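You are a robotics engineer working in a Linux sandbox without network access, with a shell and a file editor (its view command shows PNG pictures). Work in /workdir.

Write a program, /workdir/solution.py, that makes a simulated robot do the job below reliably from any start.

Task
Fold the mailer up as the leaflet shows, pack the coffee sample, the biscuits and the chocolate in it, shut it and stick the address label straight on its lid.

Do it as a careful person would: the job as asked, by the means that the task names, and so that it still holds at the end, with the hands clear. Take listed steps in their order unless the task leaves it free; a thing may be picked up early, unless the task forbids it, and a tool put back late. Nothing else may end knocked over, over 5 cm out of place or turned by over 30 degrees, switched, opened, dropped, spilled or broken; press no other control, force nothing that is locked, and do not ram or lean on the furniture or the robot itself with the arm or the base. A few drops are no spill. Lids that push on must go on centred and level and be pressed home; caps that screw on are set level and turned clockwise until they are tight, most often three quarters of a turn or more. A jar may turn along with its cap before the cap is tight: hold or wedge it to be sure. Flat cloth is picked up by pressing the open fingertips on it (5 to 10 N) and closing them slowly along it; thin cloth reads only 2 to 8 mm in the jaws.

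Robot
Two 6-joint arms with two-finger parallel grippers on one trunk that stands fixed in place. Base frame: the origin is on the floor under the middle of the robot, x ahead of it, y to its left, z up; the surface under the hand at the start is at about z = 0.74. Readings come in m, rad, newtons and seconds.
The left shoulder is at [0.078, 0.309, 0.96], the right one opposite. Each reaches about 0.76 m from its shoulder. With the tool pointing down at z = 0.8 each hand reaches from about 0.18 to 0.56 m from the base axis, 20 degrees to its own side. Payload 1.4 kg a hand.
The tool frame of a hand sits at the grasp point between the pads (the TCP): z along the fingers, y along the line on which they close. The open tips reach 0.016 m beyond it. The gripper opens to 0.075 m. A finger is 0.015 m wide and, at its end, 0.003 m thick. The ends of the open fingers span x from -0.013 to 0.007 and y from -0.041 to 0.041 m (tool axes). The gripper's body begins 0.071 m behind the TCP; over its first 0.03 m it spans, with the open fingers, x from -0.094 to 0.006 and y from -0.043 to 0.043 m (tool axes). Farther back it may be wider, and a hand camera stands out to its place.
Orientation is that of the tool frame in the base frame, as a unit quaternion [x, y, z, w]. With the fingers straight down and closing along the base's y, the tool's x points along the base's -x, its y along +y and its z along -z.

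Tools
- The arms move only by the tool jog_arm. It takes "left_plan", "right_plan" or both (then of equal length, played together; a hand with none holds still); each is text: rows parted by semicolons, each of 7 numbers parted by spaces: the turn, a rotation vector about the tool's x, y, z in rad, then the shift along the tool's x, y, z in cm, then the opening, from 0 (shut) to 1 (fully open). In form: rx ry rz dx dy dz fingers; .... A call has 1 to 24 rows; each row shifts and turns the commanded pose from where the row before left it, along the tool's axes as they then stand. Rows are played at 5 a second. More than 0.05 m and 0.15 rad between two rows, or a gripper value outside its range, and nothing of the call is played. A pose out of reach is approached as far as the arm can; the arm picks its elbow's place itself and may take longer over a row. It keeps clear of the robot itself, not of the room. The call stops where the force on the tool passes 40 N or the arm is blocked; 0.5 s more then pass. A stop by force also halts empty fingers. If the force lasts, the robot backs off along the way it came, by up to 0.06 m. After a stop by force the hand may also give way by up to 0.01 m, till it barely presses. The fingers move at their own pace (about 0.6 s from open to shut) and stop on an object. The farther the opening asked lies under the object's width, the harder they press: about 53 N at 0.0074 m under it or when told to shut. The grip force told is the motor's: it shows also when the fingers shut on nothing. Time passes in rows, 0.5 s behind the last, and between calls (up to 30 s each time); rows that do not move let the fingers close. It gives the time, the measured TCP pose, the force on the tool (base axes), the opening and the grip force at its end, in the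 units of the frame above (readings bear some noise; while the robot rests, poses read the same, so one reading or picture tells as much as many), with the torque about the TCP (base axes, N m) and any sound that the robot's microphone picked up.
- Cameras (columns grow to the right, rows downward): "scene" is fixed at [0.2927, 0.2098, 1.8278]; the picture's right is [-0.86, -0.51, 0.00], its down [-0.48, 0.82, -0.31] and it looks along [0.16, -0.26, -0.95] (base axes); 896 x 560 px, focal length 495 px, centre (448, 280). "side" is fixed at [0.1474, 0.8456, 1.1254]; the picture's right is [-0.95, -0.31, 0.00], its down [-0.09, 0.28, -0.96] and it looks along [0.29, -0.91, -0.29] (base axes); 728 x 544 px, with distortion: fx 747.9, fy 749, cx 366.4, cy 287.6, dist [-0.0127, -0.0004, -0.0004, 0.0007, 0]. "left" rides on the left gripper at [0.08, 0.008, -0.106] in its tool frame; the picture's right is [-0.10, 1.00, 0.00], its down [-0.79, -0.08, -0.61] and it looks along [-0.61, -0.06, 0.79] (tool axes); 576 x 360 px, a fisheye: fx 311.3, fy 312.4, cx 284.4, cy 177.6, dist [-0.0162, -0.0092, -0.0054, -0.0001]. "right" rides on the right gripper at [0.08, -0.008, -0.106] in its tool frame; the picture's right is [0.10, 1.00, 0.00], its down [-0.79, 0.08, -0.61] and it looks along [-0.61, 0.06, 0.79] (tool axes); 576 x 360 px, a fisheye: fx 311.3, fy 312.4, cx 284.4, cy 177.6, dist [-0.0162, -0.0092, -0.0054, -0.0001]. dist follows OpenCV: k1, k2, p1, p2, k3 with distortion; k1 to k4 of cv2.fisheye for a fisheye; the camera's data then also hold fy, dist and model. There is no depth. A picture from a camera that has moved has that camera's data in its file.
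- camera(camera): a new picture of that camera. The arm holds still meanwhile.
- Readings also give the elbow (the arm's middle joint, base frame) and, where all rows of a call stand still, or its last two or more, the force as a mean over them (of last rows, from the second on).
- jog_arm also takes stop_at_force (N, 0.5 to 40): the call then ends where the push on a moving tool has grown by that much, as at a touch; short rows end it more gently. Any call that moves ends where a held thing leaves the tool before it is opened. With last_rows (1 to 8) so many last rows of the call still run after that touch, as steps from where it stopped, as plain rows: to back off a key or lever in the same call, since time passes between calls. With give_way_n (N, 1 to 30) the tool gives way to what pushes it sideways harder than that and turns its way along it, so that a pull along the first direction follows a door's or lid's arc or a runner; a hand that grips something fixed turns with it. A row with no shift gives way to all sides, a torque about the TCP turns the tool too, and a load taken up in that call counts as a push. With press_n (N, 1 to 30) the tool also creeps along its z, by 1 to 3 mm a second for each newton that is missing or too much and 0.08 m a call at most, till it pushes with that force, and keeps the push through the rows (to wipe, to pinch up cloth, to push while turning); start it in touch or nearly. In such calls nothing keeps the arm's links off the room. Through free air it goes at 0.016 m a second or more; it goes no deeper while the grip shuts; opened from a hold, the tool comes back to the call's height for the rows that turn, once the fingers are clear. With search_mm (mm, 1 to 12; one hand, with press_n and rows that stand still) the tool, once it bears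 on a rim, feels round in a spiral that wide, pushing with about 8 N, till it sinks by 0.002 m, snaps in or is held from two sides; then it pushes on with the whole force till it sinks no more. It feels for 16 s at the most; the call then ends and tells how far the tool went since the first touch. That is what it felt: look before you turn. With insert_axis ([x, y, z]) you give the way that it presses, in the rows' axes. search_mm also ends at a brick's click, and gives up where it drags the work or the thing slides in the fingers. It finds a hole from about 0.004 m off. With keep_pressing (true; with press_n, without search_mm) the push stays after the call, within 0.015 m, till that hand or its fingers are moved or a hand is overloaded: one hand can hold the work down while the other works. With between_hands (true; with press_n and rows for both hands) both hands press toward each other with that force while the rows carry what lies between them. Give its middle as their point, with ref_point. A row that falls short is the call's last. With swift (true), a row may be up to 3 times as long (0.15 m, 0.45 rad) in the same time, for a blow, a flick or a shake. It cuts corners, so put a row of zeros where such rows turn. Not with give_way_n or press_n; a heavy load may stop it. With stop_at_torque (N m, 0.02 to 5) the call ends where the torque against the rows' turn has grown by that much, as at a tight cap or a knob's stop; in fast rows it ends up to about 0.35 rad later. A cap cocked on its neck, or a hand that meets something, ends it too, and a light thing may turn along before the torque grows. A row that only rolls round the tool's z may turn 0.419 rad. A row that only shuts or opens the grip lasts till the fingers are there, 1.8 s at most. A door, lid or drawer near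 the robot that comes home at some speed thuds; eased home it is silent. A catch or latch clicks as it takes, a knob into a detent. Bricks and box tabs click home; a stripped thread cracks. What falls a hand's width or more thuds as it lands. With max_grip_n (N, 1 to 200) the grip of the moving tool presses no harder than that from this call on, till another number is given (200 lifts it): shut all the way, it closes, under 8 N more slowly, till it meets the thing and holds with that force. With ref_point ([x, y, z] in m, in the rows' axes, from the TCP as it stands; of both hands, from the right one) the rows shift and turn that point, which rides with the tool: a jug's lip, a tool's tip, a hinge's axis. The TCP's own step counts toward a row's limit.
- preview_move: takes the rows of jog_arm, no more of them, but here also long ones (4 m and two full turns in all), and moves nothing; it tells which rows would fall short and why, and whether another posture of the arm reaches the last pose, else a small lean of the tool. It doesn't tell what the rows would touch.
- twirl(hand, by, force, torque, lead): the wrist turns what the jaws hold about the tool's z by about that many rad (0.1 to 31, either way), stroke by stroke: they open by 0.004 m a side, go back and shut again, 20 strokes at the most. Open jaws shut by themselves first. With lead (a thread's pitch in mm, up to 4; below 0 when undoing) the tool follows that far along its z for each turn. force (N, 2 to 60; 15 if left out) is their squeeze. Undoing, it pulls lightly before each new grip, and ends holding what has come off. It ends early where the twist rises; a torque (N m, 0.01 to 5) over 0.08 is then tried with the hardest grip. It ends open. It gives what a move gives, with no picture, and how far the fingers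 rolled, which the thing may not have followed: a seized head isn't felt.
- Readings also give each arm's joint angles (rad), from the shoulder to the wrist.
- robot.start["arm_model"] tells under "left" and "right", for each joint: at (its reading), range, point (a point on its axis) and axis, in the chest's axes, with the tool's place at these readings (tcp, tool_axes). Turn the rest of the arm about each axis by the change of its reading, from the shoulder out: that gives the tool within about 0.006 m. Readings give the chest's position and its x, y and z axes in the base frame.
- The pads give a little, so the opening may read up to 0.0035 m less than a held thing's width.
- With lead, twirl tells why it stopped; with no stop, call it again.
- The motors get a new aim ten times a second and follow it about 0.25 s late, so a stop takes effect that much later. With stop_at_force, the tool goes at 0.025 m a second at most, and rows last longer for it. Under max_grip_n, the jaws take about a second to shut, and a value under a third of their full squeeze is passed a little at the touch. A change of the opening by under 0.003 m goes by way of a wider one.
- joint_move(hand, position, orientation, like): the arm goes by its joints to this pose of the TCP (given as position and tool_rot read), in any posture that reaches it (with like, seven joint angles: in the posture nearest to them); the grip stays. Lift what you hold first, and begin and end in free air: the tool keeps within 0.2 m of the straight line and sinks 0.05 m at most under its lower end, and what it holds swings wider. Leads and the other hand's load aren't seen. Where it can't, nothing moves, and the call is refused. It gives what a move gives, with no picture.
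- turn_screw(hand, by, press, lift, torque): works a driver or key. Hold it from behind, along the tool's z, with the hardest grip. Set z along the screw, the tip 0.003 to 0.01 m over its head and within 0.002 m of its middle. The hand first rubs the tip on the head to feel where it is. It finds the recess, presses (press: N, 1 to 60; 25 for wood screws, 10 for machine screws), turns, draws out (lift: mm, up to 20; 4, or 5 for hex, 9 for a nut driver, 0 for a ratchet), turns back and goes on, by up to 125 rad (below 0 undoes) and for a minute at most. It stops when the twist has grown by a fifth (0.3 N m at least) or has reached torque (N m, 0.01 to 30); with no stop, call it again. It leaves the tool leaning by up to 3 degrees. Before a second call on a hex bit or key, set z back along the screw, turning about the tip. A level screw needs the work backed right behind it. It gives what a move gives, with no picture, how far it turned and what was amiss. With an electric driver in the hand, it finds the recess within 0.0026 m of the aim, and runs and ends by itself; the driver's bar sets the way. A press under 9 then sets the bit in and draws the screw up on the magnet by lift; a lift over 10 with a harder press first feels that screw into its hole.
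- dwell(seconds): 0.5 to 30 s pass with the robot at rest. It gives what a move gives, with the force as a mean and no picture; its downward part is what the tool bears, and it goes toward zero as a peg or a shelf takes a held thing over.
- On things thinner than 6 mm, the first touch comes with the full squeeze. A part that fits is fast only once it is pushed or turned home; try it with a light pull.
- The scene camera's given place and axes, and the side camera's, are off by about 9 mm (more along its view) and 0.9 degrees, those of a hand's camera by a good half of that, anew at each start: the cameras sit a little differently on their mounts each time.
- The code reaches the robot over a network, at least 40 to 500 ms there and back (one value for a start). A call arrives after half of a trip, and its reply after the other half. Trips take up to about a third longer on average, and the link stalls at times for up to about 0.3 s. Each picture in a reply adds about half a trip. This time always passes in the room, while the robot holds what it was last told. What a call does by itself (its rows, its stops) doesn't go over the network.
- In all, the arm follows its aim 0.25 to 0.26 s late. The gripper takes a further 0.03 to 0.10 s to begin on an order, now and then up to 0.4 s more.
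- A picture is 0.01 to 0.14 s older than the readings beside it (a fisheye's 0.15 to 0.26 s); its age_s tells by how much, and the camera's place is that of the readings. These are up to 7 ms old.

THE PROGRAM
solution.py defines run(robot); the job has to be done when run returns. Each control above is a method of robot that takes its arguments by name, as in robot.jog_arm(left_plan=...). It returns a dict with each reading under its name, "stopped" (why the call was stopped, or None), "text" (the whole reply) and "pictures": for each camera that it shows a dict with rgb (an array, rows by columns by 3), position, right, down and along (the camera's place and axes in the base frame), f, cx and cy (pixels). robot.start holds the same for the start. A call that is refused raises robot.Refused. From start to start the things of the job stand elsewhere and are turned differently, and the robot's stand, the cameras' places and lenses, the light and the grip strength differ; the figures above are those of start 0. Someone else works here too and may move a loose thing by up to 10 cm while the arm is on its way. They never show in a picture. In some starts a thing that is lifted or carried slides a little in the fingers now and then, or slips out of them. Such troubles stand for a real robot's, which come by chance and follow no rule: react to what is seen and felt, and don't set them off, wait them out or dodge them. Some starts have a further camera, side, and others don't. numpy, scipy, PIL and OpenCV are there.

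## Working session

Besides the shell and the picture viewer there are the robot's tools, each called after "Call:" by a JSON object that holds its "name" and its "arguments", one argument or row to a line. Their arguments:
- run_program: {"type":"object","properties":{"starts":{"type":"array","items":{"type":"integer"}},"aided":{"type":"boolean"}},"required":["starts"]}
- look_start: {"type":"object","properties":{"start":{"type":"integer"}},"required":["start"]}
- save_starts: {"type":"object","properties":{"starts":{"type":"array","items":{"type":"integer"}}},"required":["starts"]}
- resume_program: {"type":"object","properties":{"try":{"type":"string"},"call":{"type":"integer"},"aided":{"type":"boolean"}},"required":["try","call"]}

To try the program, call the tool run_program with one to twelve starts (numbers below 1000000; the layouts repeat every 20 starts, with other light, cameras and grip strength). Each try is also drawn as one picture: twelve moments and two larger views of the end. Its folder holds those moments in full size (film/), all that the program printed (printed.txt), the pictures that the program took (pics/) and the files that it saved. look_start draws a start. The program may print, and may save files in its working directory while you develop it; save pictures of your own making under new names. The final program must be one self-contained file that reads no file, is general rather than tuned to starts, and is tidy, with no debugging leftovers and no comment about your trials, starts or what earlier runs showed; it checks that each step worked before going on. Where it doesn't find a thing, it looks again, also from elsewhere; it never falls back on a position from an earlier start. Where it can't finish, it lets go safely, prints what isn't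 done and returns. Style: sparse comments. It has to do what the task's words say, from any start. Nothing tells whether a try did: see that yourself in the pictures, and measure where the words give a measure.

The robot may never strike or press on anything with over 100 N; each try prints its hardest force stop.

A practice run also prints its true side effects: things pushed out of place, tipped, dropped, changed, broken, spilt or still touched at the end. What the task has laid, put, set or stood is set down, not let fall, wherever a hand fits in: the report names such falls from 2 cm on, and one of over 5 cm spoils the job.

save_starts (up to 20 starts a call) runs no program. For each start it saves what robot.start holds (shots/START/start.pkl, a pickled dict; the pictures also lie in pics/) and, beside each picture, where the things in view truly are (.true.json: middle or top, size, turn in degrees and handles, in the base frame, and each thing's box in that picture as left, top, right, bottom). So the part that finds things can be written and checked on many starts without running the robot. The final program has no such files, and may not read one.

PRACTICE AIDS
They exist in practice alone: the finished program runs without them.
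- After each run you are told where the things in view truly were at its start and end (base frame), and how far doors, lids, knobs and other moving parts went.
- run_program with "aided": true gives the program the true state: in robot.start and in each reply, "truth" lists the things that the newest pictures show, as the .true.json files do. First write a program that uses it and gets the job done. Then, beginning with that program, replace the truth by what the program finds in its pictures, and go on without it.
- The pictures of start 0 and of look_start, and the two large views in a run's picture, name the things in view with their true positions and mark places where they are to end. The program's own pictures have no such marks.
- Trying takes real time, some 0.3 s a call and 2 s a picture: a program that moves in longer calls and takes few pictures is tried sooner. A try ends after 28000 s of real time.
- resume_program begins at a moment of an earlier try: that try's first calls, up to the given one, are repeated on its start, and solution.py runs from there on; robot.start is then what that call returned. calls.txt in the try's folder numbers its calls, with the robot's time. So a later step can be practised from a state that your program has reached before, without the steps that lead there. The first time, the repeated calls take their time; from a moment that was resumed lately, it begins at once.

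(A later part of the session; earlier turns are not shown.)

```bash
cd /workdir; cat src/fold.py src/pack.py
```

```text
class Folding(Bench):
    def places(self, x, y, yaw, count=30):
        """Frames near a preferred one to which the mailer slides without touching anything; its own counts as nearer."""
        rim = rim_points(fold(self.angles))[::2]
        things = [BEAM_BLOCK, *self.things.values(), *(cuboid(n, T, PACKS[n], 0) for n, T in self.packs.items() if n not in self.stowed)]

        def room(T):
            return block_gaps(things, apply(T, rim)).min()

        frames = [on_table(x + 0.02 * i, y + 0.025 * j, yaw + 9 * k) for i in range(-3, 5) for j in range(-6, 7) for k in range(-3, 4)]
        frames = sorted(frames + [self.frame], key=lambda T: distance(T, on_table(x, y, yaw)) - 0.03 * (T is self.frame))
        need = min(0.008, room(self.frame) - 0.002)
        free = (T for T in frames if T is self.frame or room(T) > 0.012 and all(room(blend(self.frame, T, s / 8)) > need for s in range(1, 8)))
        return itertools.islice(free, count)

    def rolled(self, side):
        return self.angles[f"{side} inner"] > 85

    def take_side(self, hand, side, place, to=None):
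        """Grips a side's finished wall, or else its back ear, and slides the mailer to a place or turns its back wall."""
        arm, name, now = self.rig.arms[hand], f"{side} back ear", self.angles["back"]
        point = (90, SIDES[side] * 119, 0)

        def touches(lean):
            turn, at = tool(0, lean), self.on(name, point)
            above = at - 0.04 * turn[:, 2]
            if self.rolled(side):
                at = vec(0.0012 * lean - 0.032, SIDES[side] * 0.0897, 0.042)
                above = at + 0.048 * UP
            path = [self.touch(p, turn, width=0.04) for p in (above, at)]
            if to is None:
                return path + [self.touch(at, turn, frame=blend(self.frame, place, s), without=(name, *side_parts(side))) for s in (0.33, 0.67, 1)]
            return path + [self.touch(self.on(name, point, {"back": a}), tool(0, lean + a - now), push=-7 * UP, angles={"back": a}, without=(name,))
                           for a in np.linspace(now, to, 7)[1:]]

        leans = (52, 46, 40, 25) if self.rolled(side) else (10, 20, 0, 30, 40) if to is None else min(52 - to + now, 10) + vec(0, 4, -5, 8)
        steps = self.approach(arm, lambda: map(touches, leans))
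        self.pinch(arm, steps, *((0.006, 0.013) if self.rolled(side) else (0.001, 0.005)))
        self.rig.move({arm: steps[1:]}, speed=0.06, spin=20, settle=to is None)
        if to is None:
            self.frame = place
        else:
            self.angles["back"] = to

    def handles(self, *rest):
        sides = [side for side in HANDS if self.rolled(side)] or [side for side in HANDS if self.angles[f"{side} back ear"] > 75]
        return [(hand, side, *rest) for hand, side in sorted(itertools.product(HANDS, sides), key=lambda h: h[0] != h[1])]

    def bring(self, place):
        def slide():
            self.perform(Folding.take_side, self.handles(place))
            self.let_go(next(arm for arm in self.rig.arms.values() if arm.leaving is not None))

        self.until(lambda: distance(self.frame, place) < 0.012, slide, "the mailer could not be moved", ["back"] * (self.angles["back"] > 10))

    def fold_up(self):
        self.perform(Folding.fold_back_ear, [(hand, side) for hand, side, in (("left", "left"), ("right", "right"), ("right", "left"), ("left", "right"))])
        self.perform(Folding.fold_back, ((T,) for T in self.places(0.345, -0.03, 0)))
        self.perform(Folding.fold_front, ((T, hand) for T in self.places(0.375, -0.035, 0) for hand in ("right", "left")))
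        self.perform(Folding.fold_side, ((T, side) for T in self.places(0.335, -0.035, 0, 60) for side in ("right", "left")))
        self.perform(Folding.fold_side, ((T, HANDS[self.rolled("left")]) for T in self.places(0.335, -0.04, 0, 60)))

    def fold_back_ear(self, hand, side):
        arm, name, s = self.rig.arms[hand], f"{side} back ear", SIDES[side]
        hinge, out, spots = vec(0.09, s * 0.09, 0), vec(0, s, 0), [(0.092, -s * v, 0.05) for v in (0.04, 0.02, 0.06)]
        self.turn_up(name, lambda: self.lift_edge(arm, name, hinge, out, 0.054, spots, 3.0),
                     lambda: self.fold_over(arm, name, hinge, out, 0.04, 0.054, spots, force=3.7))

    def turn_up(self, name, lift, lay_over):
        def act():
            if self.angles[name] < 12:
                lift()
                self.observe(name)
            if self.angles[name] >= 12:
                lay_over()

        self.until(lambda: self.angles[name] > 80, act, f"the {name} flap does not stand", [name], tries=5)

    def fold_back(self, place):
        self.bring(place)
        for side in HANDS:
            self.fold_back_ear(side, side)
        self.clear()
        for least, to in ((18, 50), (33, 78), (43, 97)):
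            self.until(lambda: self.angles["back"] > least, lambda: self.perform(Folding.swing_back_wall, self.handles(to)),
                       "the back wall does not stand", ["back", "lid"])

    def swing_back_wall(self, hand, side, to):
        """Turns the back wall up by an ear, and lets it come back as far as it wants to."""
        arm, hinge = self.rig.arms[hand], self.frame @ pose((0.059, 0, 0))
        to = min(to, self.angles["back"] + 60)
        self.take_side(hand, side, None, to)
        grasp, rest = inv(hinge) @ arm.goal, 0.53 * to - 3
        path = [Step(hinge @ pose(0 * UP, rot((0, -1, 0), a)) @ grasp, -4 * UP) for a in np.linspace(0, rest - to, 5)[1:]]
        self.rig.move({arm: path}, speed=0.06, spin=25)
        self.angles["back"] = rest
        self.let_go(arm)

    def fold_front(self, place, hand):
        self.bring(place)
        arm, s, out = self.rig.arms[hand], SIDES[hand], vec(-1, 0, 0)
        spots = [(0.026, -s * v, 0.06) for v in (0.033, 0.04, 0.025)]
        self.turn_up("front", lambda: self.lift_edge(arm, "front", vec(-0.059, s * 0.06, 0), out, 0.07, spots, 2.5),
                     lambda: self.fold_over(arm, "front", vec(-0.059, s * 0.05, 0), out, 0.053, 0.07, spots, 3.0, 18, 3.0, 35, (s * 90, -s * 15)))
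        for side in (hand, opposite(hand)):
            name = f"{side} front ear"
            self.until(lambda: self.angles[name] > 72, lambda: self.sweep_ear(side), f"the {name} is not folded in", [name, "front"])
        self.clear()

    def webs(self, arm, out):
        """The two headings of the webs for closing along a direction, the easier first."""
        return sorted(heading(out) + vec(90, -90), key=lambda web: abs(wrap(web - self.outward(arm))))

    def lift_edge(self, arm, name, hinge, out, radius, spots, lift, to=55):
        """Raises a flat panel by pressing a corner of one pad against its free edge and following its arc."""
        axis, edge, force, width = np.cross(out, UP), hinge + radius * out, 4 + lift, 0.045

        def touches(web, tilt):
            turn = tool(web, 8, heading(-out)) @ rot((0, 1, 0), tilt)
            turn = rz(4 * np.sign(tilt * turn[:, 0] @ axis)) @ turn
            how = dict(turn=turn, tip=pad(turn, width, out) - vec(0.0055 * np.sign(tilt), 0, 0), width=width)
            path = [self.touch(edge + 0.007 * out + z * UP, speed=0.04, **how) for z in (0.025, 0.005)]
            how.update(without=(name,))
            for off, down, inward, speed in ((6, 5, 0, 0.006), (6, 2, 0, 0.01), (-3, 2, 3, 0.006), (-3, 9, 3, 0.01),
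                                             (-1, 5, force + 1, 0.003), (0, 0, force, 0.001)):
                path.append(self.touch(edge + off / 1000 * out, push=-down * UP - inward * out, speed=speed, **how))
            for a in np.linspace(0, to, 6)[1:]:
                R = rot(axis, a)
                push = R @ (min(a / 20, 1) * lift * UP - force * out)
                path.append(self.touch(hinge + radius * R @ out, push=push, speed=0.015, angles={name: a}, **how))
            return path + [self.touch(hinge + radius * R @ out + 0.02 * out, angles={name: 0.5 * to}, **how)]

        steps = self.work(arm, lambda: (touches(web, tilt) for tilt in (-4, -14, 6, -24, 16, -34) for web in self.webs(arm, out)), spots)
        self.rig.move({arm: steps}, speed=0.08)
        self.angles[name] = 0.5 * to - 4

    def fold_over(self, arm, name, hinge, out, radius, edge, spots, force, press=10, seconds=0.5, lean=40, late=(0, 0)):
        """Gets under a raised panel, lays it right over and presses the crease; late is a roll and a lean aside on the way."""
        axis, start = np.cross(out, UP), self.angles[name]

        def touches(web):
            def turn(a):
                roll, aside = np.interp(a, (30, 110), (0, 1)) * vec(*late)
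                return rot(-out, aside) @ tool(web + roll, np.interp(a, (35, 135), (lean, 12)), heading(-out))

            def along(a, push=0, shown=None):
                R = rot(axis, a)
                at = hinge + R @ (radius * out - 0.004 * UP)
                return self.touch(at, turn(a), push=R @ UP * push, angles={name: shown or a}, give=(15, 20, 30), without=(name,))

            path = [self.touch(hinge + r * out + z * UP, turn(0), give=(15, 20, 30), without=(name,) * (r < edge))
                    for r, z in ((edge + 0.012, 0.03), (edge + 0.008, 0.006), (radius + 0.006, 0.005))]
            path += [along(max(a, start), force) for a in (20, 45, 65, 85, 110)]
            path += [replace(along(a), push=self.frame[:3, :3] @ (-force * out - down * UP)) for a, down in ((130, 1), (150, 3), (165, 6), (172, press))]
            return path + [along(a, 0, max(a, 95)) for a in (150, 120, 90, 70)]

        steps = self.work(arm, lambda: map(touches, self.webs(arm, out)), spots)
        self.rig.move({arm: steps[:-4]}, speed=0.07, spin=30)
        self.rig.wait(seconds)
        self.rig.move({arm: steps[-4:]}, speed=0.1, spin=30)
        self.angles[name] = 95.0

    def sweep_ear(self, side, to=153):
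        """Swings a front ear of the standing wall inward with the closed fingers."""
        arm, name, s = self.rig.arms[side], f"{side} front ear", SIDES[side]

        def along(a, off=6, height=14, force=0.0, shown=None):
            angles = {"front": min(self.angles["front"], 92), name: a}
            at, face = (self.on(name, (-59 - height, s * 132, z - off), angles) for z in (0, 1))
            turn = tool(s * np.interp(a, (0, 170), (45, 0)), np.interp(a, (0, 90, 170), (32, 18, 0)), -s * min(a, 90) * 0.7)
            return self.touch(at, turn, give=(15, 20, 50), push=force * unit(face - at), angles={**angles, name: shown or a})

        def touches():
            now = self.angles[name]
            path = [along(now, off=18, height=height) for height in (85, 14)]
            path += [along(a, force=2) for a in np.linspace(now + 10, to, 9)]
            return [path + [along(a, shown=max(a, 88)) for a in (140, 110, 80)] + [along(80, off=12, height=85, shown=88)]]

        steps = self.work(arm, touches, [(u, -s * v, 0.06) for u in (0.01, 0.025) for v in (0.035, 0.045)], 18)
        self.rig.move({arm: steps[:-4]}, speed=0.07, spin=30)
        self.rig.wait(0.5)
        self.rig.move({arm: steps[-4:]}, speed=0.1, spin=30)
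        self.angles[name] = 88.0

    def fold_side(self, place, side):
        """One hand holds the mailer by its far side while the other rolls this side's walls in over the ears."""
        far = opposite(side)
        other = self.rig.arms[far]

        def act():
            if not other.holding and self.rolled(far):
                self.take_side(far, far, place)
                self.rig.move({other: Step(other.goal, -7 * UP)})
            elif not other.holding:
                self.bring(place)
                self.take_side(far, far, None, 87)
            self.observe("back", side)
            if self.roll_of(side)[0] < 35:
                self.raise_side(side)
                self.observe("back", side)
            if self.roll_of(side)[0] >= 35:
                self.roll_side(side)

        self.until(lambda: self.rolled(side), act, f"the {side} wall is not locked", [side], tries=5)
        self.clear()
        self.observe("back", "front", "lid")

    def roll_of(self, side):
        outer, top, inner = (self.angles[name] for name in side_parts(side))
        return outer, top + inner

    def side_touch(self, side, outer, roll, radius, off, aside, width, finger, force=0.0, give=(10, 12, 0), shift=(0, 0), free=False, lean=20, u=-5):
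        """A pad's end (finger 1: the inner one) at a place on a side's inner wall."""
        s, parts = SIDES[side], side_parts(side)
        angles = dict(zip(parts, (outer, min(0.8 * roll, 90), roll - min(0.8 * roll, 90))))
        p, face = (self.on(parts[2], (u, s * (171.3 + radius), z - off), angles) for z in (0, 1))
        swing, inward = rot((1, 0, 0), -s * aside), vec(0, -s, 0)
        turn = swing @ tool(0, lean)
        at = p - (shift[0] * swing @ UP + shift[1] * inward) / 1000
        return self.touch(at, turn, pad(turn, width, finger * inward), width, give, force * unit(face - p), angles=angles, without=() if free else parts)

    def raise_side(self, side, tilt=12):
        """The other hand tilts the mailer so that a finger gets under this side's edge and can bend it up and over."""
        arm, s, flat = self.rig.arms[side], SIDES[side], self.frame
        other, (start, bent) = self.rig.other(arm), self.roll_of(side)
        pivot, grasp = vec(0, -s * 0.0932, -HALF), inv(flat) @ other.goal
        path, holds = [], []
        for outer, roll, shift, share in ((0, 0, (-12, 18), 1), (0, 0, (28, 16), 1), (0, 0, (28, 0), 1),
                                          (13, 10, (28, -2), 0.5), (31, 10, (28, -2), 0), (max(35, 50 - start), 10, (28, -2), 0)):
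            self.frame = flat @ pose(pivot, rot((1, 0, 0), s * share * tilt)) @ pose(-pivot)
            path.append(self.side_touch(side, start + outer, bent + roll, 68, 0, 22 + share * tilt, 0.055, -1, roll / 10, shift=shift, free=shift[1] > 0))
            holds.append((self.frame, Step(self.frame @ grasp, other.push)))
        self.frame = flat
        for outer, roll, aside, force in ((68, 15, 15, 1.5), (80, 15, 10, 1.5), (91, 25, 10, 1.5), (91, 55, 18, 1.5), (91, 88, 22, 1.5),
                                          (88, 60, 18, 0), (70, 48, 14, 0), (50, 40, 12, 0)):
            path.append(self.side_touch(side, outer, max(roll, bent), 40, 2, aside, 0.045, -1, force))
        path.append(self.side_touch(side, 48, 40, 95, 8, 12, 0.045, -1))
        steps = self.plan(arm, [path], [holds[0][1], holds[-1][1]])
        self.rig.move({other: holds[0][1]}, speed=0.05, spin=12, settle=True)
        try:
            self.frame = holds[0][0]
            self.go(arm, steps[0])
        finally:
            self.frame = flat
        self.rig.move({arm: steps[1:3]}, speed=0.05)
        self.rig.move({arm: steps[3:5], other: [hold for _, hold in holds[3:5]]}, speed=0.05, spin=12)
        self.rig.move({arm: steps[5:-4]}, speed=0.06)
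        self.rig.move({arm: steps[-4:]}, speed=0.08)
        self.angles.update(zip(side_parts(side), (50, 44, 2)))

    def roll_side(self, side):
        """One finger rolls the inner wall over while the other backs the outer wall; the palm then seats the tabs."""
        rig, arm, (start, bent) = self.rig, self.rig.arms[side], self.roll_of(side)

        def touches(lean):
            how = dict(finger=1, u=1.2 * lean - 29)
            path = [self.side_touch(side, start, bent, radius, 25, 15, 0.07, free=True, lean=lean, **how) for radius in (85, 42)]
            for outer, roll, off in ((start + 5, bent, 4.5), (75, bent + 5, 4.5), (91, 60, 3.5), (91, 80, 2), (91, 100, 2)):
                path.append(self.side_touch(side, max(outer, start), max(roll, bent), 45, off, 15, 0.07, force=1.5, give=(6, 6, 0), lean=lean, **how))
            for roll, radius, width, aside in ((115, 47, 0.06, 10), (135, 50, 0.05, 5), (152, 50, 0.038, 0), (168, 48, 0.025, 0), (180, 46, 0.014, 0)):
                late = np.interp(roll, (100, 168), (lean, 40))
                path.append(self.side_touch(side, 90, roll, radius, 2, aside, width, force=2, give=(0, 0, 0), lean=late, **how))
            return path

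        steps = self.approach(arm, lambda: map(touches, (36, 30)))
        rig.heard, above = "", steps[-1].pose
        rig.move({arm: steps}, speed=0.05, spin=30)
        for depth, force in ((0.009, 8), (0.012, 12), (0.012, 16)):
            rig.set_width(arm, 0, max_grip_n=200)
            rig.set_width(arm, 0, max_grip_n=4)
            rig.move({arm: [Step(pose(-depth * UP) @ above, -force * UP), pose(-0.009 * UP) @ above]}, speed=0.02)
            st(arm, self.frame, "seat " + str(rig.heard.count("click")))
            if rig.heard.count("click") >= 2:
                break
        locked = rig.robot is None or "click" in rig.heard
        rig.set_width(arm, 0.03 if locked else 0.07, max_grip_n=200)
        rig.move({arm: pose(0.06 * UP) @ above}, speed=0.1)
        self.angles.update(zip(side_parts(side), ROLLED if locked else (51, 45, 62)))


class Packing(Folding):
    def pack(self, place):
        self.bring(place)
        while len(self.stowed) < len(PACKS):
            for name in PACKS:
                if name not in self.stowed:
                    self.seek_pack(name)
            left = [name for name in PACKS if name not in self.stowed]
            near = sorted(left, key=lambda name: self.pack_range(name, "left"))
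            name, hand, drawn = self.choose(Packing.stow, [(n, "left", False) for n in left] + [(near[0], "left", True)] + [(n, "right", False) for n in left])
            self.until(lambda: name in self.stowed, lambda: self.stow_again(name), f"the {name} is not packed", tries=5)

    def pack_range(self, name, hand):
        return np.linalg.norm((self.packs[name][:3, 3] - self.rig.arms[hand].chain.point[0])[:2])

    def seek_pack(self, name):
        if self.rig.robot:
            self.seek(lambda view: self.see_pack(view, name), f"the {name}", self.packs.pop(name, None))

    def seek(self, see, what, last):
        """Looks for a thing from above, and then with the hands' cameras from several places."""
        if see(self.rig.look()):
            return
        self.clear()
        if see(self.rig.look()):
            return
        for arm in sorted(self.rig.arms.values(), key=lambda a: 0 if last is None else -a.side * last[1, 3]):
            for x, y, toward, lean in ((0.27, 0.4, 10, 0), (0.38, 0.3, 0, 25), (0.32, 0.1, -30, 10), (0.3, 0.5, 30, 10)):
                self.go(arm, Step(pose((x, arm.side * y, 0.99), tool(arm.side * toward, lean)), width=OPEN), settle=False)
                if see(self.rig.look(arm)) or see(self.rig.look()):
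                    return
            self.park(arm)
        raise Failed(f"{what} is not to be seen")

    def stow_again(self, name):
        self.seek_pack(name)
        if self.lies_well(name):
            self.stowed.append(name)
        else:
            self.perform(Packing.stow, [(name, hand, drawn) for drawn in (False, True) for hand in HANDS])

    def lies_well(self, name):
        """Whether a pack lies in the mailer, clear of where the lid's flaps will come."""
        return (np.abs(apply(inv(self.frame) @ self.packs[name], corners(PACKS[name]))[:, :2]) < (0.051, 0.069)).all()

    def approach_pack(self, arm, name, choices, **options):
        def look():
            before = self.packs[name]
            if self.rig.robot and not any(self.see_pack(self.rig.look(eye), name, centre=before[:2, 3], span=(0.13, 0.13)) for eye in (arm, None)):
                raise Failed(f"the {name} is not to be seen")
            return min(distance(before @ pose(0 * UP, rz(a)), self.packs[name]) for a in (0, 180))

        return self.approach(arm, choices, look, **options)

    def draw_pack(self, arm, name):
        """Hooks both fingertips behind a pack that lies too far off and draws it nearer."""
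        size, way = PACKS[name], max(self.pack_range(name, arm.name) - 0.46, 0.02)

        def frame():
            T = self.packs[name]
            return T @ pose(size[2] / 2 * UP, rz(90 * np.sign(T[:3, 1] @ (T[:3, 3] - arm.chain.point[0]))))

        def touches(lean, depth):
            behind = size[1] / 2 + depth * np.tan(np.radians(lean))
            path = [(behind + 0.6 * depth, 0.03), (behind + 0.6 * depth, -depth), (behind - way, -depth), (behind - way + 0.008, 0.02)]
            return [self.touch_at(frame(), (x, 0, z), tool(0, lean), tip=(0.0065, 0, 0.016), width=0.05, without=(name,)) for x, z in path]

        steps = self.approach_pack(arm, name, lambda: itertools.starmap(touches, ((25, 0.009), (35, 0.009), (45, 0.009), (53, 0.007), (55, 0.004))))
        self.rig.move({arm: steps[0]}, speed=0.05, settle=True)
        self.rig.move({arm: steps[1:]}, speed=0.06)
        self.packs[name] = pose(-way * frame()[:3, 0]) @ self.packs[name]

    def stow(self, name, hand, drawn):
        """Takes a pack across its width and lays it on the others in the middle of the mailer."""
        rig, arm, size = self.rig, self.rig.arms[hand], PACKS[name]
        if drawn:
            self.draw_pack(arm, name)

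        def touches(frame, web, lean, heights, width, give):
            low = 0.0035 + 0.007 * np.sin(np.radians(lean)) - size[2] / 2
            return [self.touch_at(frame, (low + z) * UP, tool(web, lean), width=width, give=give, without=(name, "floor")) for z in heights]

        def bed():
            return self.frame @ pose((self.bed_height(name) + size[2] / 2 - self.frame[2, 3]) * UP, rz(90))

        def taking(lean):
            return (touches(self.packs[name], web, lean, (0.035, 0), min(size[1] + 0.022, OPEN), (6, 0, 0)) for web in (0, 180))

        def laying(lean):
            return (touches(bed(), web, lean, (TABLE + 0.11 - bed()[2, 3], 0.008, 0), size[1] + 0.012, (4, 0, 4)) for web in (180, 0))

        def room(job, lean):
            job.plan(arm, taking(lean), supple=1, limit=0.003), job.plan(arm, laying(lean), supple=1, limit=0.005)

        lean, = self.choose(room, ((0,), (15,), (30,)))
        down, = self.approach_pack(arm, name, lambda: taking(lean), supple=1, limit=0.006)
        rig.move({arm: down}, speed=0.06, settle=True)
        try:
            rig.grip(arm, size[1] - 0.005, size[1] + 0.002)
            held = inv(arm.goal) @ self.packs.pop(name)
            arm.load = np.c_[apply(held, [(x * (size[0] / 2 - 0.01), y * (size[1] / 2 - 0.01), 0) for x in (-1, 0, 1) for y in (-1, 1)]), [0.012] * 6]
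            rig.move({arm: pose(0.035 * UP) @ arm.goal}, speed=0.08)
            above, *_ = self.plan(arm, laying(lean), supple=1)
            self.go(arm, above.pose)
            self.observe(hands=[hand])
            above, near, down = self.plan(arm, laying(lean), supple=1)
            if rig.robot and arm.width < size[1] - 0.008:
                raise Failed(f"the {name} slipped out")
            self.go(arm, above.pose)
        finally:
            arm.load = arm.load[:0]
        rig.move({arm: [Step(near.pose), Step(down.pose, -2 * UP, speed=0.015)]}, speed=0.07, settle=True)
        st(arm, self.frame, "laid")
        rig.set_width(arm, down.width)
        rig.move({arm: above}, speed=0.1)
        self.packs[name] = bed()
        if rig.robot is None:
            self.stowed.append(name)
```

```bash
cd /workdir; cat src/lid.py src/label.py src/devh.py
```

```text
class Closing(Packing):
    def is_shut(self):
        return self.angles["back"] + self.angles["lid"] > 172

    def close(self):
        for side in HANDS:
            name = f"{side} wing"
            self.until(lambda: self.angles[name] > 88, lambda: self.fold_wing(side), f"the {name} is not folded in", [name, "lid", "tuck"], tries=4)
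        self.clear()
        self.until(lambda: self.angles["tuck"] > 38, lambda: self.perform(Closing.bend_tuck, zip(HANDS)), "the tuck flap is not bent", ["lid", "tuck"])
        self.until(self.is_shut, lambda: self.perform(Closing.shut_lid, zip(HANDS)), "the lid is not shut", ["lid", "tuck", "back"])
        self.perform(Closing.square_up, zip(HANDS))
        self.clear()
        self.observe("back", "front", "lid")

    def take_tuck(self, arm, bends=(None,)):
        """Pinches the tuck flap from above. Returns the steps that turn it about its crease and back, if that is asked."""
        def touches(aside, to):
            lid, now = self.angles["lid"], self.angles["tuck"]

            def at(angles, back=0, **options):
                turn = fold({**self.angles, **angles})[NAMES.index("tuck"), :3, :3] @ rot((0, 1, 0), 90) @ tool(-arm.side * 90, aside)
                return self.touch(self.on("tuck", (270, arm.side * 10, 0), angles) - back * turn[:, 2], turn, angles=angles, **options)

            path = [at({}, back, width=0.04) for back in (0.07, 0)]
            if to is None:
                return path
            for share in np.linspace(0, 1, 6):
                angles = {"lid": lid - 8 * share, "tuck": now + share * (to - now)}
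                path.append(at(angles, push=-5 * fold({**self.angles, **angles})[NAMES.index("lid"), :3, 0], without=("tuck",)))
            return path + [at({"lid": lid, "tuck": 0.5 * to}, back, without=("tuck",)) for back in (0.07, 0)]

        steps = self.approach(arm, lambda: (touches(aside, to) for to in bends for aside in (35, 45, 55)))
        self.pinch(arm, steps)
        return steps[1:]

    def fold_wing(self, side):
        """While the other hand steadies the lid, one finger swings the wing round toward the second, behind the lid."""
        arm, name, s = self.rig.arms[side], f"{side} wing", SIDES[side]
        other = self.rig.other(arm)
        if not other.holding:
            self.let_go(arm)
            self.take_tuck(other)
            self.rig.move({other: Step(other.goal, -5 * UP)})
            self.observe("lid")

        def touches(lean):
            now = self.angles[name]
            turn = rot((0, -1, 0), self.angles["back"] + self.angles["lid"] - 90) @ tool(-s * 90, lean)

            def along(a, radius, off, width, force=0.0):
                at, face = (self.on(name, (186, s * (81.5 + radius), z - off), {name: a}) for z in (0, 1))
                return self.touch(at, turn, pad(turn, width, vec(-1, 0, 0)), width, push=force * unit(face - at),
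                                  angles={name: a}, without=(name,) * bool(force))

            path = [along(now, radius, 22, 0.05) for radius in (80, 45)]
            for a, radius, off, width in ((10, 45, 5, 0.05), (35, 45, 4, 0.05), (60, 44, 3, 0.05), (85, 40, 2, 0.05),
                                          (110, 35, 2, 0.042), (135, 31, 2, 0.03), (155, 24, 2, 0.018), (172, 17, 2, 0.008)):
                if a > now:
                    path.append(along(a, radius, off, width, 2.0 if a < 150 else 0.1))
            return path

        self.rig.move({arm: self.approach(arm, lambda: map(touches, (60, 54, 66, 48)))}, speed=0.05, spin=30)
        self.rig.set_width(arm, 0.005 if self.angles[name] < 45 else 0)
        st(arm, self.frame, "wing")
        self.rig.move({arm: [Step(pose(-0.008 * self.frame[:3, 0]) @ arm.goal, width=0.04, speed=0.02)]})
        self.rig.move({arm: arm.goal @ pose((0, 0, -0.06))}, speed=0.08)
        self.angles[name] = 96.0

    def bend_tuck(self, hand):
        arm = self.rig.arms[hand]
        steps = self.take_tuck(arm, (95, 85, 75))
        self.rig.move({arm: steps[:-2]}, speed=0.06, spin=30)
        self.rig.wait(2)
        self.rig.move({arm: steps[-1]}, speed=0.06, spin=30)
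        self.angles["tuck"] = 1.05 * self.planned[-1].angles["tuck"]
        self.let_go(arm)

    def wall_touches(self, arm, name, stages, aside, lean):
        """Closed fingers outside the front or back wall, at (height, distance, wall angle, force) in turn."""
        s = 1 if name == "back" else -1
        turn = rot((0, s, 0), lean) @ tool(-arm.side * 90, aside)
        return [self.touch(self.on(name, (s * (113 + up), 0, -off), {name: angle}), turn, give=(0, 10, 15), push=(-s * force, 0, 0),
                           without=(name, "lid", "tuck") * (off < 9)) for up, off, angle, force in stages]

    def shut_lid(self, hand):
        """One finger draws the lid down by its tuck flap and steers that in; the other then presses it home."""
        arm, back = self.rig.arms[hand], self.angles["back"]
        other, upright = self.rig.other(arm), 90 - back

        def touches(aside):
            def on(name, u, off, lid, tuck, lean, width, force):
                angles = {"lid": upright + lid, "tuck": tuck}
                at, face = (self.on(name, (u, 0, z - off), angles) for z in (0, 1))
                turn = rot((0, -1, 0), lean) @ tool(-arm.side * 90, np.interp(lid, (0, 58), (aside, aside / 3)))
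                tip = pad(turn, width, vec(-1 if name == "tuck" else 1, 0, 0)) + vec(0.005, 0, 0)
                return self.touch(at, turn, tip, width, push=force * unit(face - at), angles=angles, without=("tuck", "lid") * bool(force))

            start, now = self.angles["lid"] - upright, self.angles["tuck"]
            path = [on("tuck", 283, off, start, now, 0, 0.058, 0) for off in (30, 8)]
            for lid, tuck, off, lean, force in ((10, 54, 3, 0, 0.3), (25, 62, 2, 0, 0.6), (40, 77, 2, 4, 1), (48, 100, 2, 12, 2),
                                                (55, 116, 2, 20, 2.5), (63, 114, 2, 27, 2.5)):
                path.append(on("tuck", 283, off, max(lid, start), max(tuck, now), lean, 0.058, force))
            for lid, u, lean, width, force in ((68, 195, 20, 0.062, 1), (74, 200, 5, 0.075, 1.5), (82, 206, 0, 0.075, 2), (90, 208, 0, 0.075, 4)):
                path.append(on("lid", u, 1.5, lid, 90, lean, width, force))
            return path + [on("lid", 208, 40, 90, 90, 0, 0.075, 0)]

        steps = self.approach(arm, lambda: map(touches, (30, 40, 48)))
        self.angles.update(self.planned[4].angles)
        stages = (13, 25, back, 0), (-2, 12, back, 0), (-2, 4, back, 0)
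        stop = self.plan(other, (self.wall_touches(other, "back", stages, aside, lean) for lean in (20, 12) for aside in (40, 48, 30)), steps[3:])
        self.rig.move({arm: steps[:4]}, speed=0.05, spin=30)
        self.go(other, stop[0], ahead=None)
        self.rig.move({other: stop[1:]}, speed=0.03)
        self.rig.move({arm: steps[4:-1]}, speed=0.04)
        self.rig.move({other: stop[0]})
        self.rig.move({arm: steps[-1]})
        self.angles.update(lid=upright + 92, tuck=80)

    def square_up(self, hand):
        """Squeezes the front and back walls upright against the lid."""
        front = self.rig.arms[hand]
        back, paths = self.rig.other(front), {}
        for arm, name in ((back, "back"), (front, "front")):
            now = self.angles[name]
            stages = (27, 25, now, 0), (2, 12, now, 0), (2, 4, now, 0), (2, 2, 91, 4), (2, 2, 93, 8)
            choices = (self.wall_touches(arm, name, stages, aside, lean) for lean in (20, 12, 30) for aside in (40, 30, 48, 20))
            paths[arm] = self.plan(arm, choices, paths.get(back, []))
        self.go(back, paths[back][0], ahead=paths[back][1:])
        self.go(front, paths[front][0], ahead=None)
        self.rig.move({arm: steps[1:3] for arm, steps in paths.items()}, speed=0.04)
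        self.rig.move({arm: steps[3:] for arm, steps in paths.items()}, speed=0.01)
        self.rig.wait(2)
        self.rig.move({arm: steps[2::-1] for arm, steps in paths.items()}, speed=0.03)
        self.angles.update(front=91, back=89.5, lid=92.5, tuck=87)


class Job(Closing):
    def lid_top(self):
        """The frame in the middle of the shut lid, on its face."""
        return self.frame @ fold(self.angles)[NAMES.index("lid")] @ pose((0.187, 0, -HALF), rot((0, 1, 0), 180))

    def label_touch(self, frame, held, rise, angle, back=0.0, width=0.0, without=("lid", "feeder")):
        """The pinch on the label's near end, with the label bent up from its far edge by an angle."""
        turn, shift = held
        length = LABEL[0] - 0.016
        at = vec(LABEL[0] / 2 - back, 0, rise) + length * vec(-np.cos(np.radians(angle)), 0, np.sin(np.radians(angle)))
        return self.touch_at(frame, at + shift, turn, width=width, without=without)

    def stick_label(self):
        if self.rig.robot:
            last, self.label = self.label, None
            self.seek(self.see_label, "the label", last)
        hands = sorted(HANDS, key=lambda hand: -SIDES[hand] * self.label[1, 3])
        self.perform(Job.transfer_label, ((hand, lean, skew, web) for hand in hands for skew in (0, -12, 12, -24, 24)
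                                          for lean in (60, 52, 68) for web in (90, -90)))

    def transfer_label(self, hand, lean, skew, web):
        rig, arm = self.rig, self.rig.arms[hand]
        other, held, slope = rig.other(arm), (tool(skew + web, lean, skew), 0 * UP), 90 - lean

        def taking():
            path = [self.label_touch(self.label, held, 0, 0, back, 0.022, ("feeder",) * (back == 0)) for back in (0.04, 0)]
            return [path + [self.label_touch(self.label, held, rise, angle) for angle, rise in ((12, 0), (25, 0), (40, 0.002), (45, 0.03))]]

        def look():
            before = self.label
            if rig.robot and not any(self.see_label(rig.look(eye), centre=before[:2, 3], span=(0.13, 0.13)) for eye in (arm, None)):
                raise Failed("the label is not to be seen")
            return distance(before, self.label)

        def laying():
            stages = (slope, 0.05), (slope, 0.012), (slope, 0.003), (15, 0), (8, 0)
            path = [self.label_touch(self.lid_top(), held, rise, angle) for angle, rise in stages]
            return [path + [replace(path[-1], at=path[-1].at - back * path[-1].turn[:, 2], width=0.008) for back in (0, 0.05)]]

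        def pressing(lean, toward):
            turn = tool(-other.side * toward, lean)
            return [self.touch_at(self.lid_top(), (0.026, 0, z), turn, give=(10, 15, 25), without=("lid",) * (z < 0.01)) for z in (0.055, 0.005)]

        self.plan(arm, laying())
        steps = self.approach(arm, taking, look)
        rig.move({arm: steps[0]}, speed=0.05, settle=True)
        rig.set_width(arm, 0)
        rig.move({arm: steps[1:]}, speed=0.03)
        steps = self.plan(arm, laying())
        self.go(arm, steps[0], ahead=steps)
        above, down = self.plan(other, (pressing(*way) for way in ((20, 60), (30, 75), (40, 75))), steps)
        self.go(other, above, ahead=None)
        for _ in range(4):
            rig.move({arm: self.plan(arm, laying())[1]}, speed=0.04, settle=True)
            self.observe(hands=[other.name])
            aim = self.lid_top() @ pose((LABEL[0] / 2, 0, 0.012), rot((0, 1, 0), slope)) @ pose((-LABEL[0] / 2, 0, 0))
            seen = self.see_held_label(aim) if rig.robot else aim
            tool_now = inv(self.lid_top()) @ aim @ inv(seen) @ arm.goal
            miss = distance(seen, aim)
            note("   label miss", (inv(aim) @ seen)[:3, 3] * 1e3, np.degrees(rotvec((inv(aim) @ seen)[:3, :3]))) if rig.robot else None
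            nominal = apply(inv(self.lid_top()), self.label_touch(self.lid_top(), (held[0], 0 * UP), 0.012, slope).at)
            held = tool_now[:3, :3], apply(tool_now, TIP) - nominal
            if miss < 0.003:
                break
        steps = self.plan(arm, laying())
        rig.move({arm: steps[1:5]}, speed=0.02, settle=True)
        self.press(other, self.plan(other, (pressing(*way) for way in ((20, 60), (30, 75), (40, 75))), steps)[1], self.lid_top()[2, 3], 5)
        rig.move({arm: steps[5:]}, speed=0.025)
        self.label = self.lid_top()
        self.let_go(other)
        self.perform(Job.smooth_label, zip((other.name, hand)))

    def see_held_label(self, guess):
        """The label's frame while it hangs in the fingers over the lid; its tilts are taken as planned."""
        view = self.views[1]
        frame, share = fit_solid(view, view.evidence("pale"), guess, LABEL, (30, 20, 12, 6, 4), (0.008, 0.008, 0.003, 0.03, 0.06, 0.15))
        note("   held label", share)
        if share < 0.5:
            raise Failed("the label is not in the fingers")
        seen = inv(self.lid_top()) @ frame
        far, edge = apply(seen, (LABEL[0] / 2, 0, 0)), seen[:3, 1]
        pitch = (inv(self.lid_top()) @ guess)[:3, :3]
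        return self.lid_top() @ pose((*far[:2], 0.012), rz(heading(edge) - 90) @ pitch) @ pose((-LABEL[0] / 2, 0, 0))

    def smooth_label(self, hand):
        """Strokes the label down all over while the other hand holds the mailer."""
        arm = self.rig.arms[hand]
        other, s = self.rig.other(arm), arm.side

        def strokes(lean):
            path = [(0.035, 0, 0.03, 0)]
            for k, u in enumerate(np.linspace(0.035, -0.035, 6)):
                v = 0.031 * (-1) ** k
                path += [(u, 0, 0.004, 0)] * (k == 0) + [(u, 0, 0, 4)] * (k == 0) + [(u, v, 0, 4), (u, -v, 0, 4)]
            path.append((*path[-1][:2], 0.03, 0))
            turn = rot((1, 0, 0), -s * 15) @ tool(0, lean)
            return [self.touch_at(self.lid_top(), at, turn, push=-force * UP, without=("lid",)) for *at, force in path]

        def holding(u, lean):
            turn = tool(s * 75, lean)
            return [self.touch_at(self.lid_top(), (u, -s * 0.068, z), turn, give=(10, 15, 25), without=("lid",) * (z < 0.01)) for z in (0.03, 0.005)]

        steps = self.plan(arm, map(strokes, (5, 12, 20)), [])
        above, down = self.plan(other, (holding(u, lean) for lean in (30, 40) for u in (0, 0.02, -0.02)), steps)
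        self.go(arm, steps[0], ahead=steps)
        self.go(other, above, ahead=None)
        self.press(other, down, self.lid_top()[2, 3], 12)
        self.rig.move({arm: steps[1:]}, speed=0.04)
        self.clear()

    def finish(self, place):
        self.bring(place)
        self.close()
        self.stick_label()

    def do_all(self):
        self.survey([self.rig.look(eye) for eye in (None, *self.rig.arms.values())])
        self.fold_up()
        self.perform(Job.pack, zip(self.places(0.345, -0.035, 0)))
        self.perform(Job.finish, zip(self.places(0.36, -0.04, 0)))


import pickle, glob, os, sys, time, traceback
np.set_printoptions(suppress=True, linewidth=220, precision=1)
_dbg = open("dbg.txt", "w"); _t0 = time.time()
VERBOSE = bool(os.environ.get("V")); FAKE = False; TRACE = os.environ.get("V") == "2"
def note(*a):
    print(f"[{Link.n}]", *[("%.2f" % x if isinstance(x, float) else x) for x in a], file=_dbg, flush=True)
def show(option):
    return " ".join("(%.3f %.3f %.0f)" % (*o[:2, 3], heading(o[:3, 0])) if isinstance(o, np.ndarray) else str(o) for o in option)
class Link:
    n = 0; truth = {}; last = None; pics = 0
    def __init__(s, robot): s.r = robot; s.start = robot.start; s.Refused = robot.Refused
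    def __getattr__(s, name):
        if name.startswith("__"): raise AttributeError(name)
        def call(**kw):
            r = getattr(s.r, name)(**kw); Link.n += 1
            if name == "preview_move":
                if "every row is in reach" not in r["text"]: note("PREVIEW", r["text"][:200].replace("\n", " | "))
                return r
            if name == "camera":
                Link.pics += 1; Link.truth.update({x["name"]: x for x in r.get("truth") or []}); return r
            Link.last = r; Link.truth = {}
            if r.get("stopped"): note("STOPPED", r["stopped"][:200])
            for l in r["text"].split("\n"):
                if l.split(":")[0] not in KNOWN and not l.startswith(("left", "right", "chest", "stopped")): note("TEXT", l[:160])
            return r
        return call
KNOWN = {"time_s", "", "stops so far"}
def st(arm, F, label=""):
    if sys._getframe(1).f_locals["self"].rig.robot and not FAKE:
        note("  ", label, arm.name[0], "tip", (apply(inv(F), arm.tip) * 1e3).round(1), "miss", (inv(F)[:3, :3] @ (arm.tip - apply(arm.goal, TIP)) * 1e3).round(1), "w %.1f" % (arm.width * 1e3))
def trace(t, tilt, lack, names):
    if TRACE: note("     key", t.at * 1e3, "tilt", tilt, {n: round(float(l) * 1e3, 1) for n, l in zip(names, lack) if l > 0.0005})
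PART = {"front wall": "front", "back wall": "back", "lid": "lid", "tuck flap": "tuck"}
for _s in SIDES: PART.update({f"{_s} outer wall": f"{_s} outer", f"{_s} wall top": f"{_s} top", f"{_s} inner wall": f"{_s} inner", f"{_s} lid wing": f"{_s} wing", f"{_s} front ear": f"{_s} front ear", f"{_s} back ear": f"{_s} back ear"})
def short(k): return "".join(w[0].upper() if w in SIDES else w[0] if w in ("front", "back") and " " in k else w[:5] for w in k.split())
def true_frame():
    m = Link.truth.get("mailer"); return m and on_table(*m["centre"][:2], m["yaw"] + 90)
def keep(job, name):
    if FAKE or job.rig.robot is None: return
    twin = copy.deepcopy(job, {id(job.rig.robot): None, id(job.views): []}); twin.planned = None
    pickle.dump((Link.n, twin), open(f"ck_{name}.pkl", "wb"), protocol=4); note("CHECKPOINT", name, "t=%.0f real=%.0f pics=%d" % (Link.last["time_s"], time.time() - _t0, Link.pics))
def resume(robot, run, name):
    Link.n, job = pickle.load(open(glob.glob(f"/workdir/runs/{run}*/ck_{name}.pkl")[0], "rb")); job.rig.robot = robot
    for a in job.rig.arms.values() if not FAKE else ():
        old = a.read; a.take(robot.start)
        if gap(old, a.read)[0] > 0.004:
            note("REPLAY OFFSET", a.name, (a.read[:3, 3] - old[:3, 3]) * 1e3)
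            a.sent, a.aim = a.read @ inv(old) @ a.sent, a.read @ inv(old) @ a.aim
    return job
USE_TRUTH, SAVE = True, True
_track = Bench.track
def dev_track(self, parts):
    if FAKE: return self.frame, self.angles, 100, 100
    A = {PART[n[7:]]: t["now"] for n, t in Link.truth.items() if "now" in t}
    F = true_frame(); F = None if F is None else self.off @ F
    if SAVE:
        V = [dict({k: x for k, x in v.__dict__.items() if k not in ("rgb", "red", "yellow", "light", "brown")}, png=cv2.imencode(".png", v.rgb)[1]) for v in self.views]
        pickle.dump((V, self.frame, self.angles, parts, F, A, Link.truth, self.off), open("obs_%04d.pkl" % Link.n, "wb"))
    t0 = time.time(); frame, angles, agree, seen = _track(self, parts)
    names = [n for p in parts for n in shapes(p)[0]]
    err = "" if F is None else "err %s %.1f" % ((frame[:2, 3] - F[:2, 3]) * 1e3, wrap(heading(frame[:3, 0]) - heading(F[:3, 0])))
    off = [k for k in A if k not in names and abs(A[k] - angles[k]) > 5]
    note(" see", show([frame]), err, f"{agree}/{seen}", *[f"{short(k)}={angles[k]:.0f}" + (f"/{A[k]:.0f}" if k in A else "") for k in names + off], *(["tilt", Link.truth["mailer"]["tilt"]] if F is not None and Link.truth["mailer"]["tilt"] else []))
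    if USE_TRUTH and F is not None:
        if distance(frame, F) > 0.004: frame = F
        return frame, {**angles, **A}, 100, 100
    return frame, angles, agree, seen
Bench.track = dev_track
_prepare = View.prepare
def dev_prepare(self, balls): self.balls = balls; _prepare(self, balls)
View.prepare = dev_prepare
def staged(cls, name):
    f = getattr(cls, name)
    def g(self, *a):
        r = f(self, *a)
        if self.rig.robot and sys._getframe(1).f_code.co_name in ("perform", "finish", "main"): keep(self, name + "".join("_" + x for x in a if isinstance(x, str)))
        return r
    g.__name__ = name; setattr(cls, name, g)
for _c, _n in ((Folding, "fold_back_ear"), (Folding, "fold_back"), (Folding, "fold_front"), (Folding, "fold_side"), (Packing, "pack"), (Closing, "bend_tuck"), (Closing, "close"), (Job, "stick_label")): staged(_c, _n)
def begin(robot):
    rig = Rig(robot); job = Job(rig, calibrate(rig)); rig.look()
    F = true_frame(); job.off = np.eye(4) if F is None else job.frame @ inv(F)
    keep(job, "cal"); return job
def run(robot):
    import types
    mod = types.ModuleType("sol"); sys.modules["sol"] = mod
    for k, v in list(globals().items()):
        if isinstance(v, type) and v.__module__ == __name__: v.__module__ = "sol"; setattr(mod, k, v)
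    try: main(Link(robot))
    except Exception: note(traceback.format_exc()[-900:]); print("CRASH")
    note("END real=%.0f pics=%d" % (time.time() - _t0, Link.pics))
```

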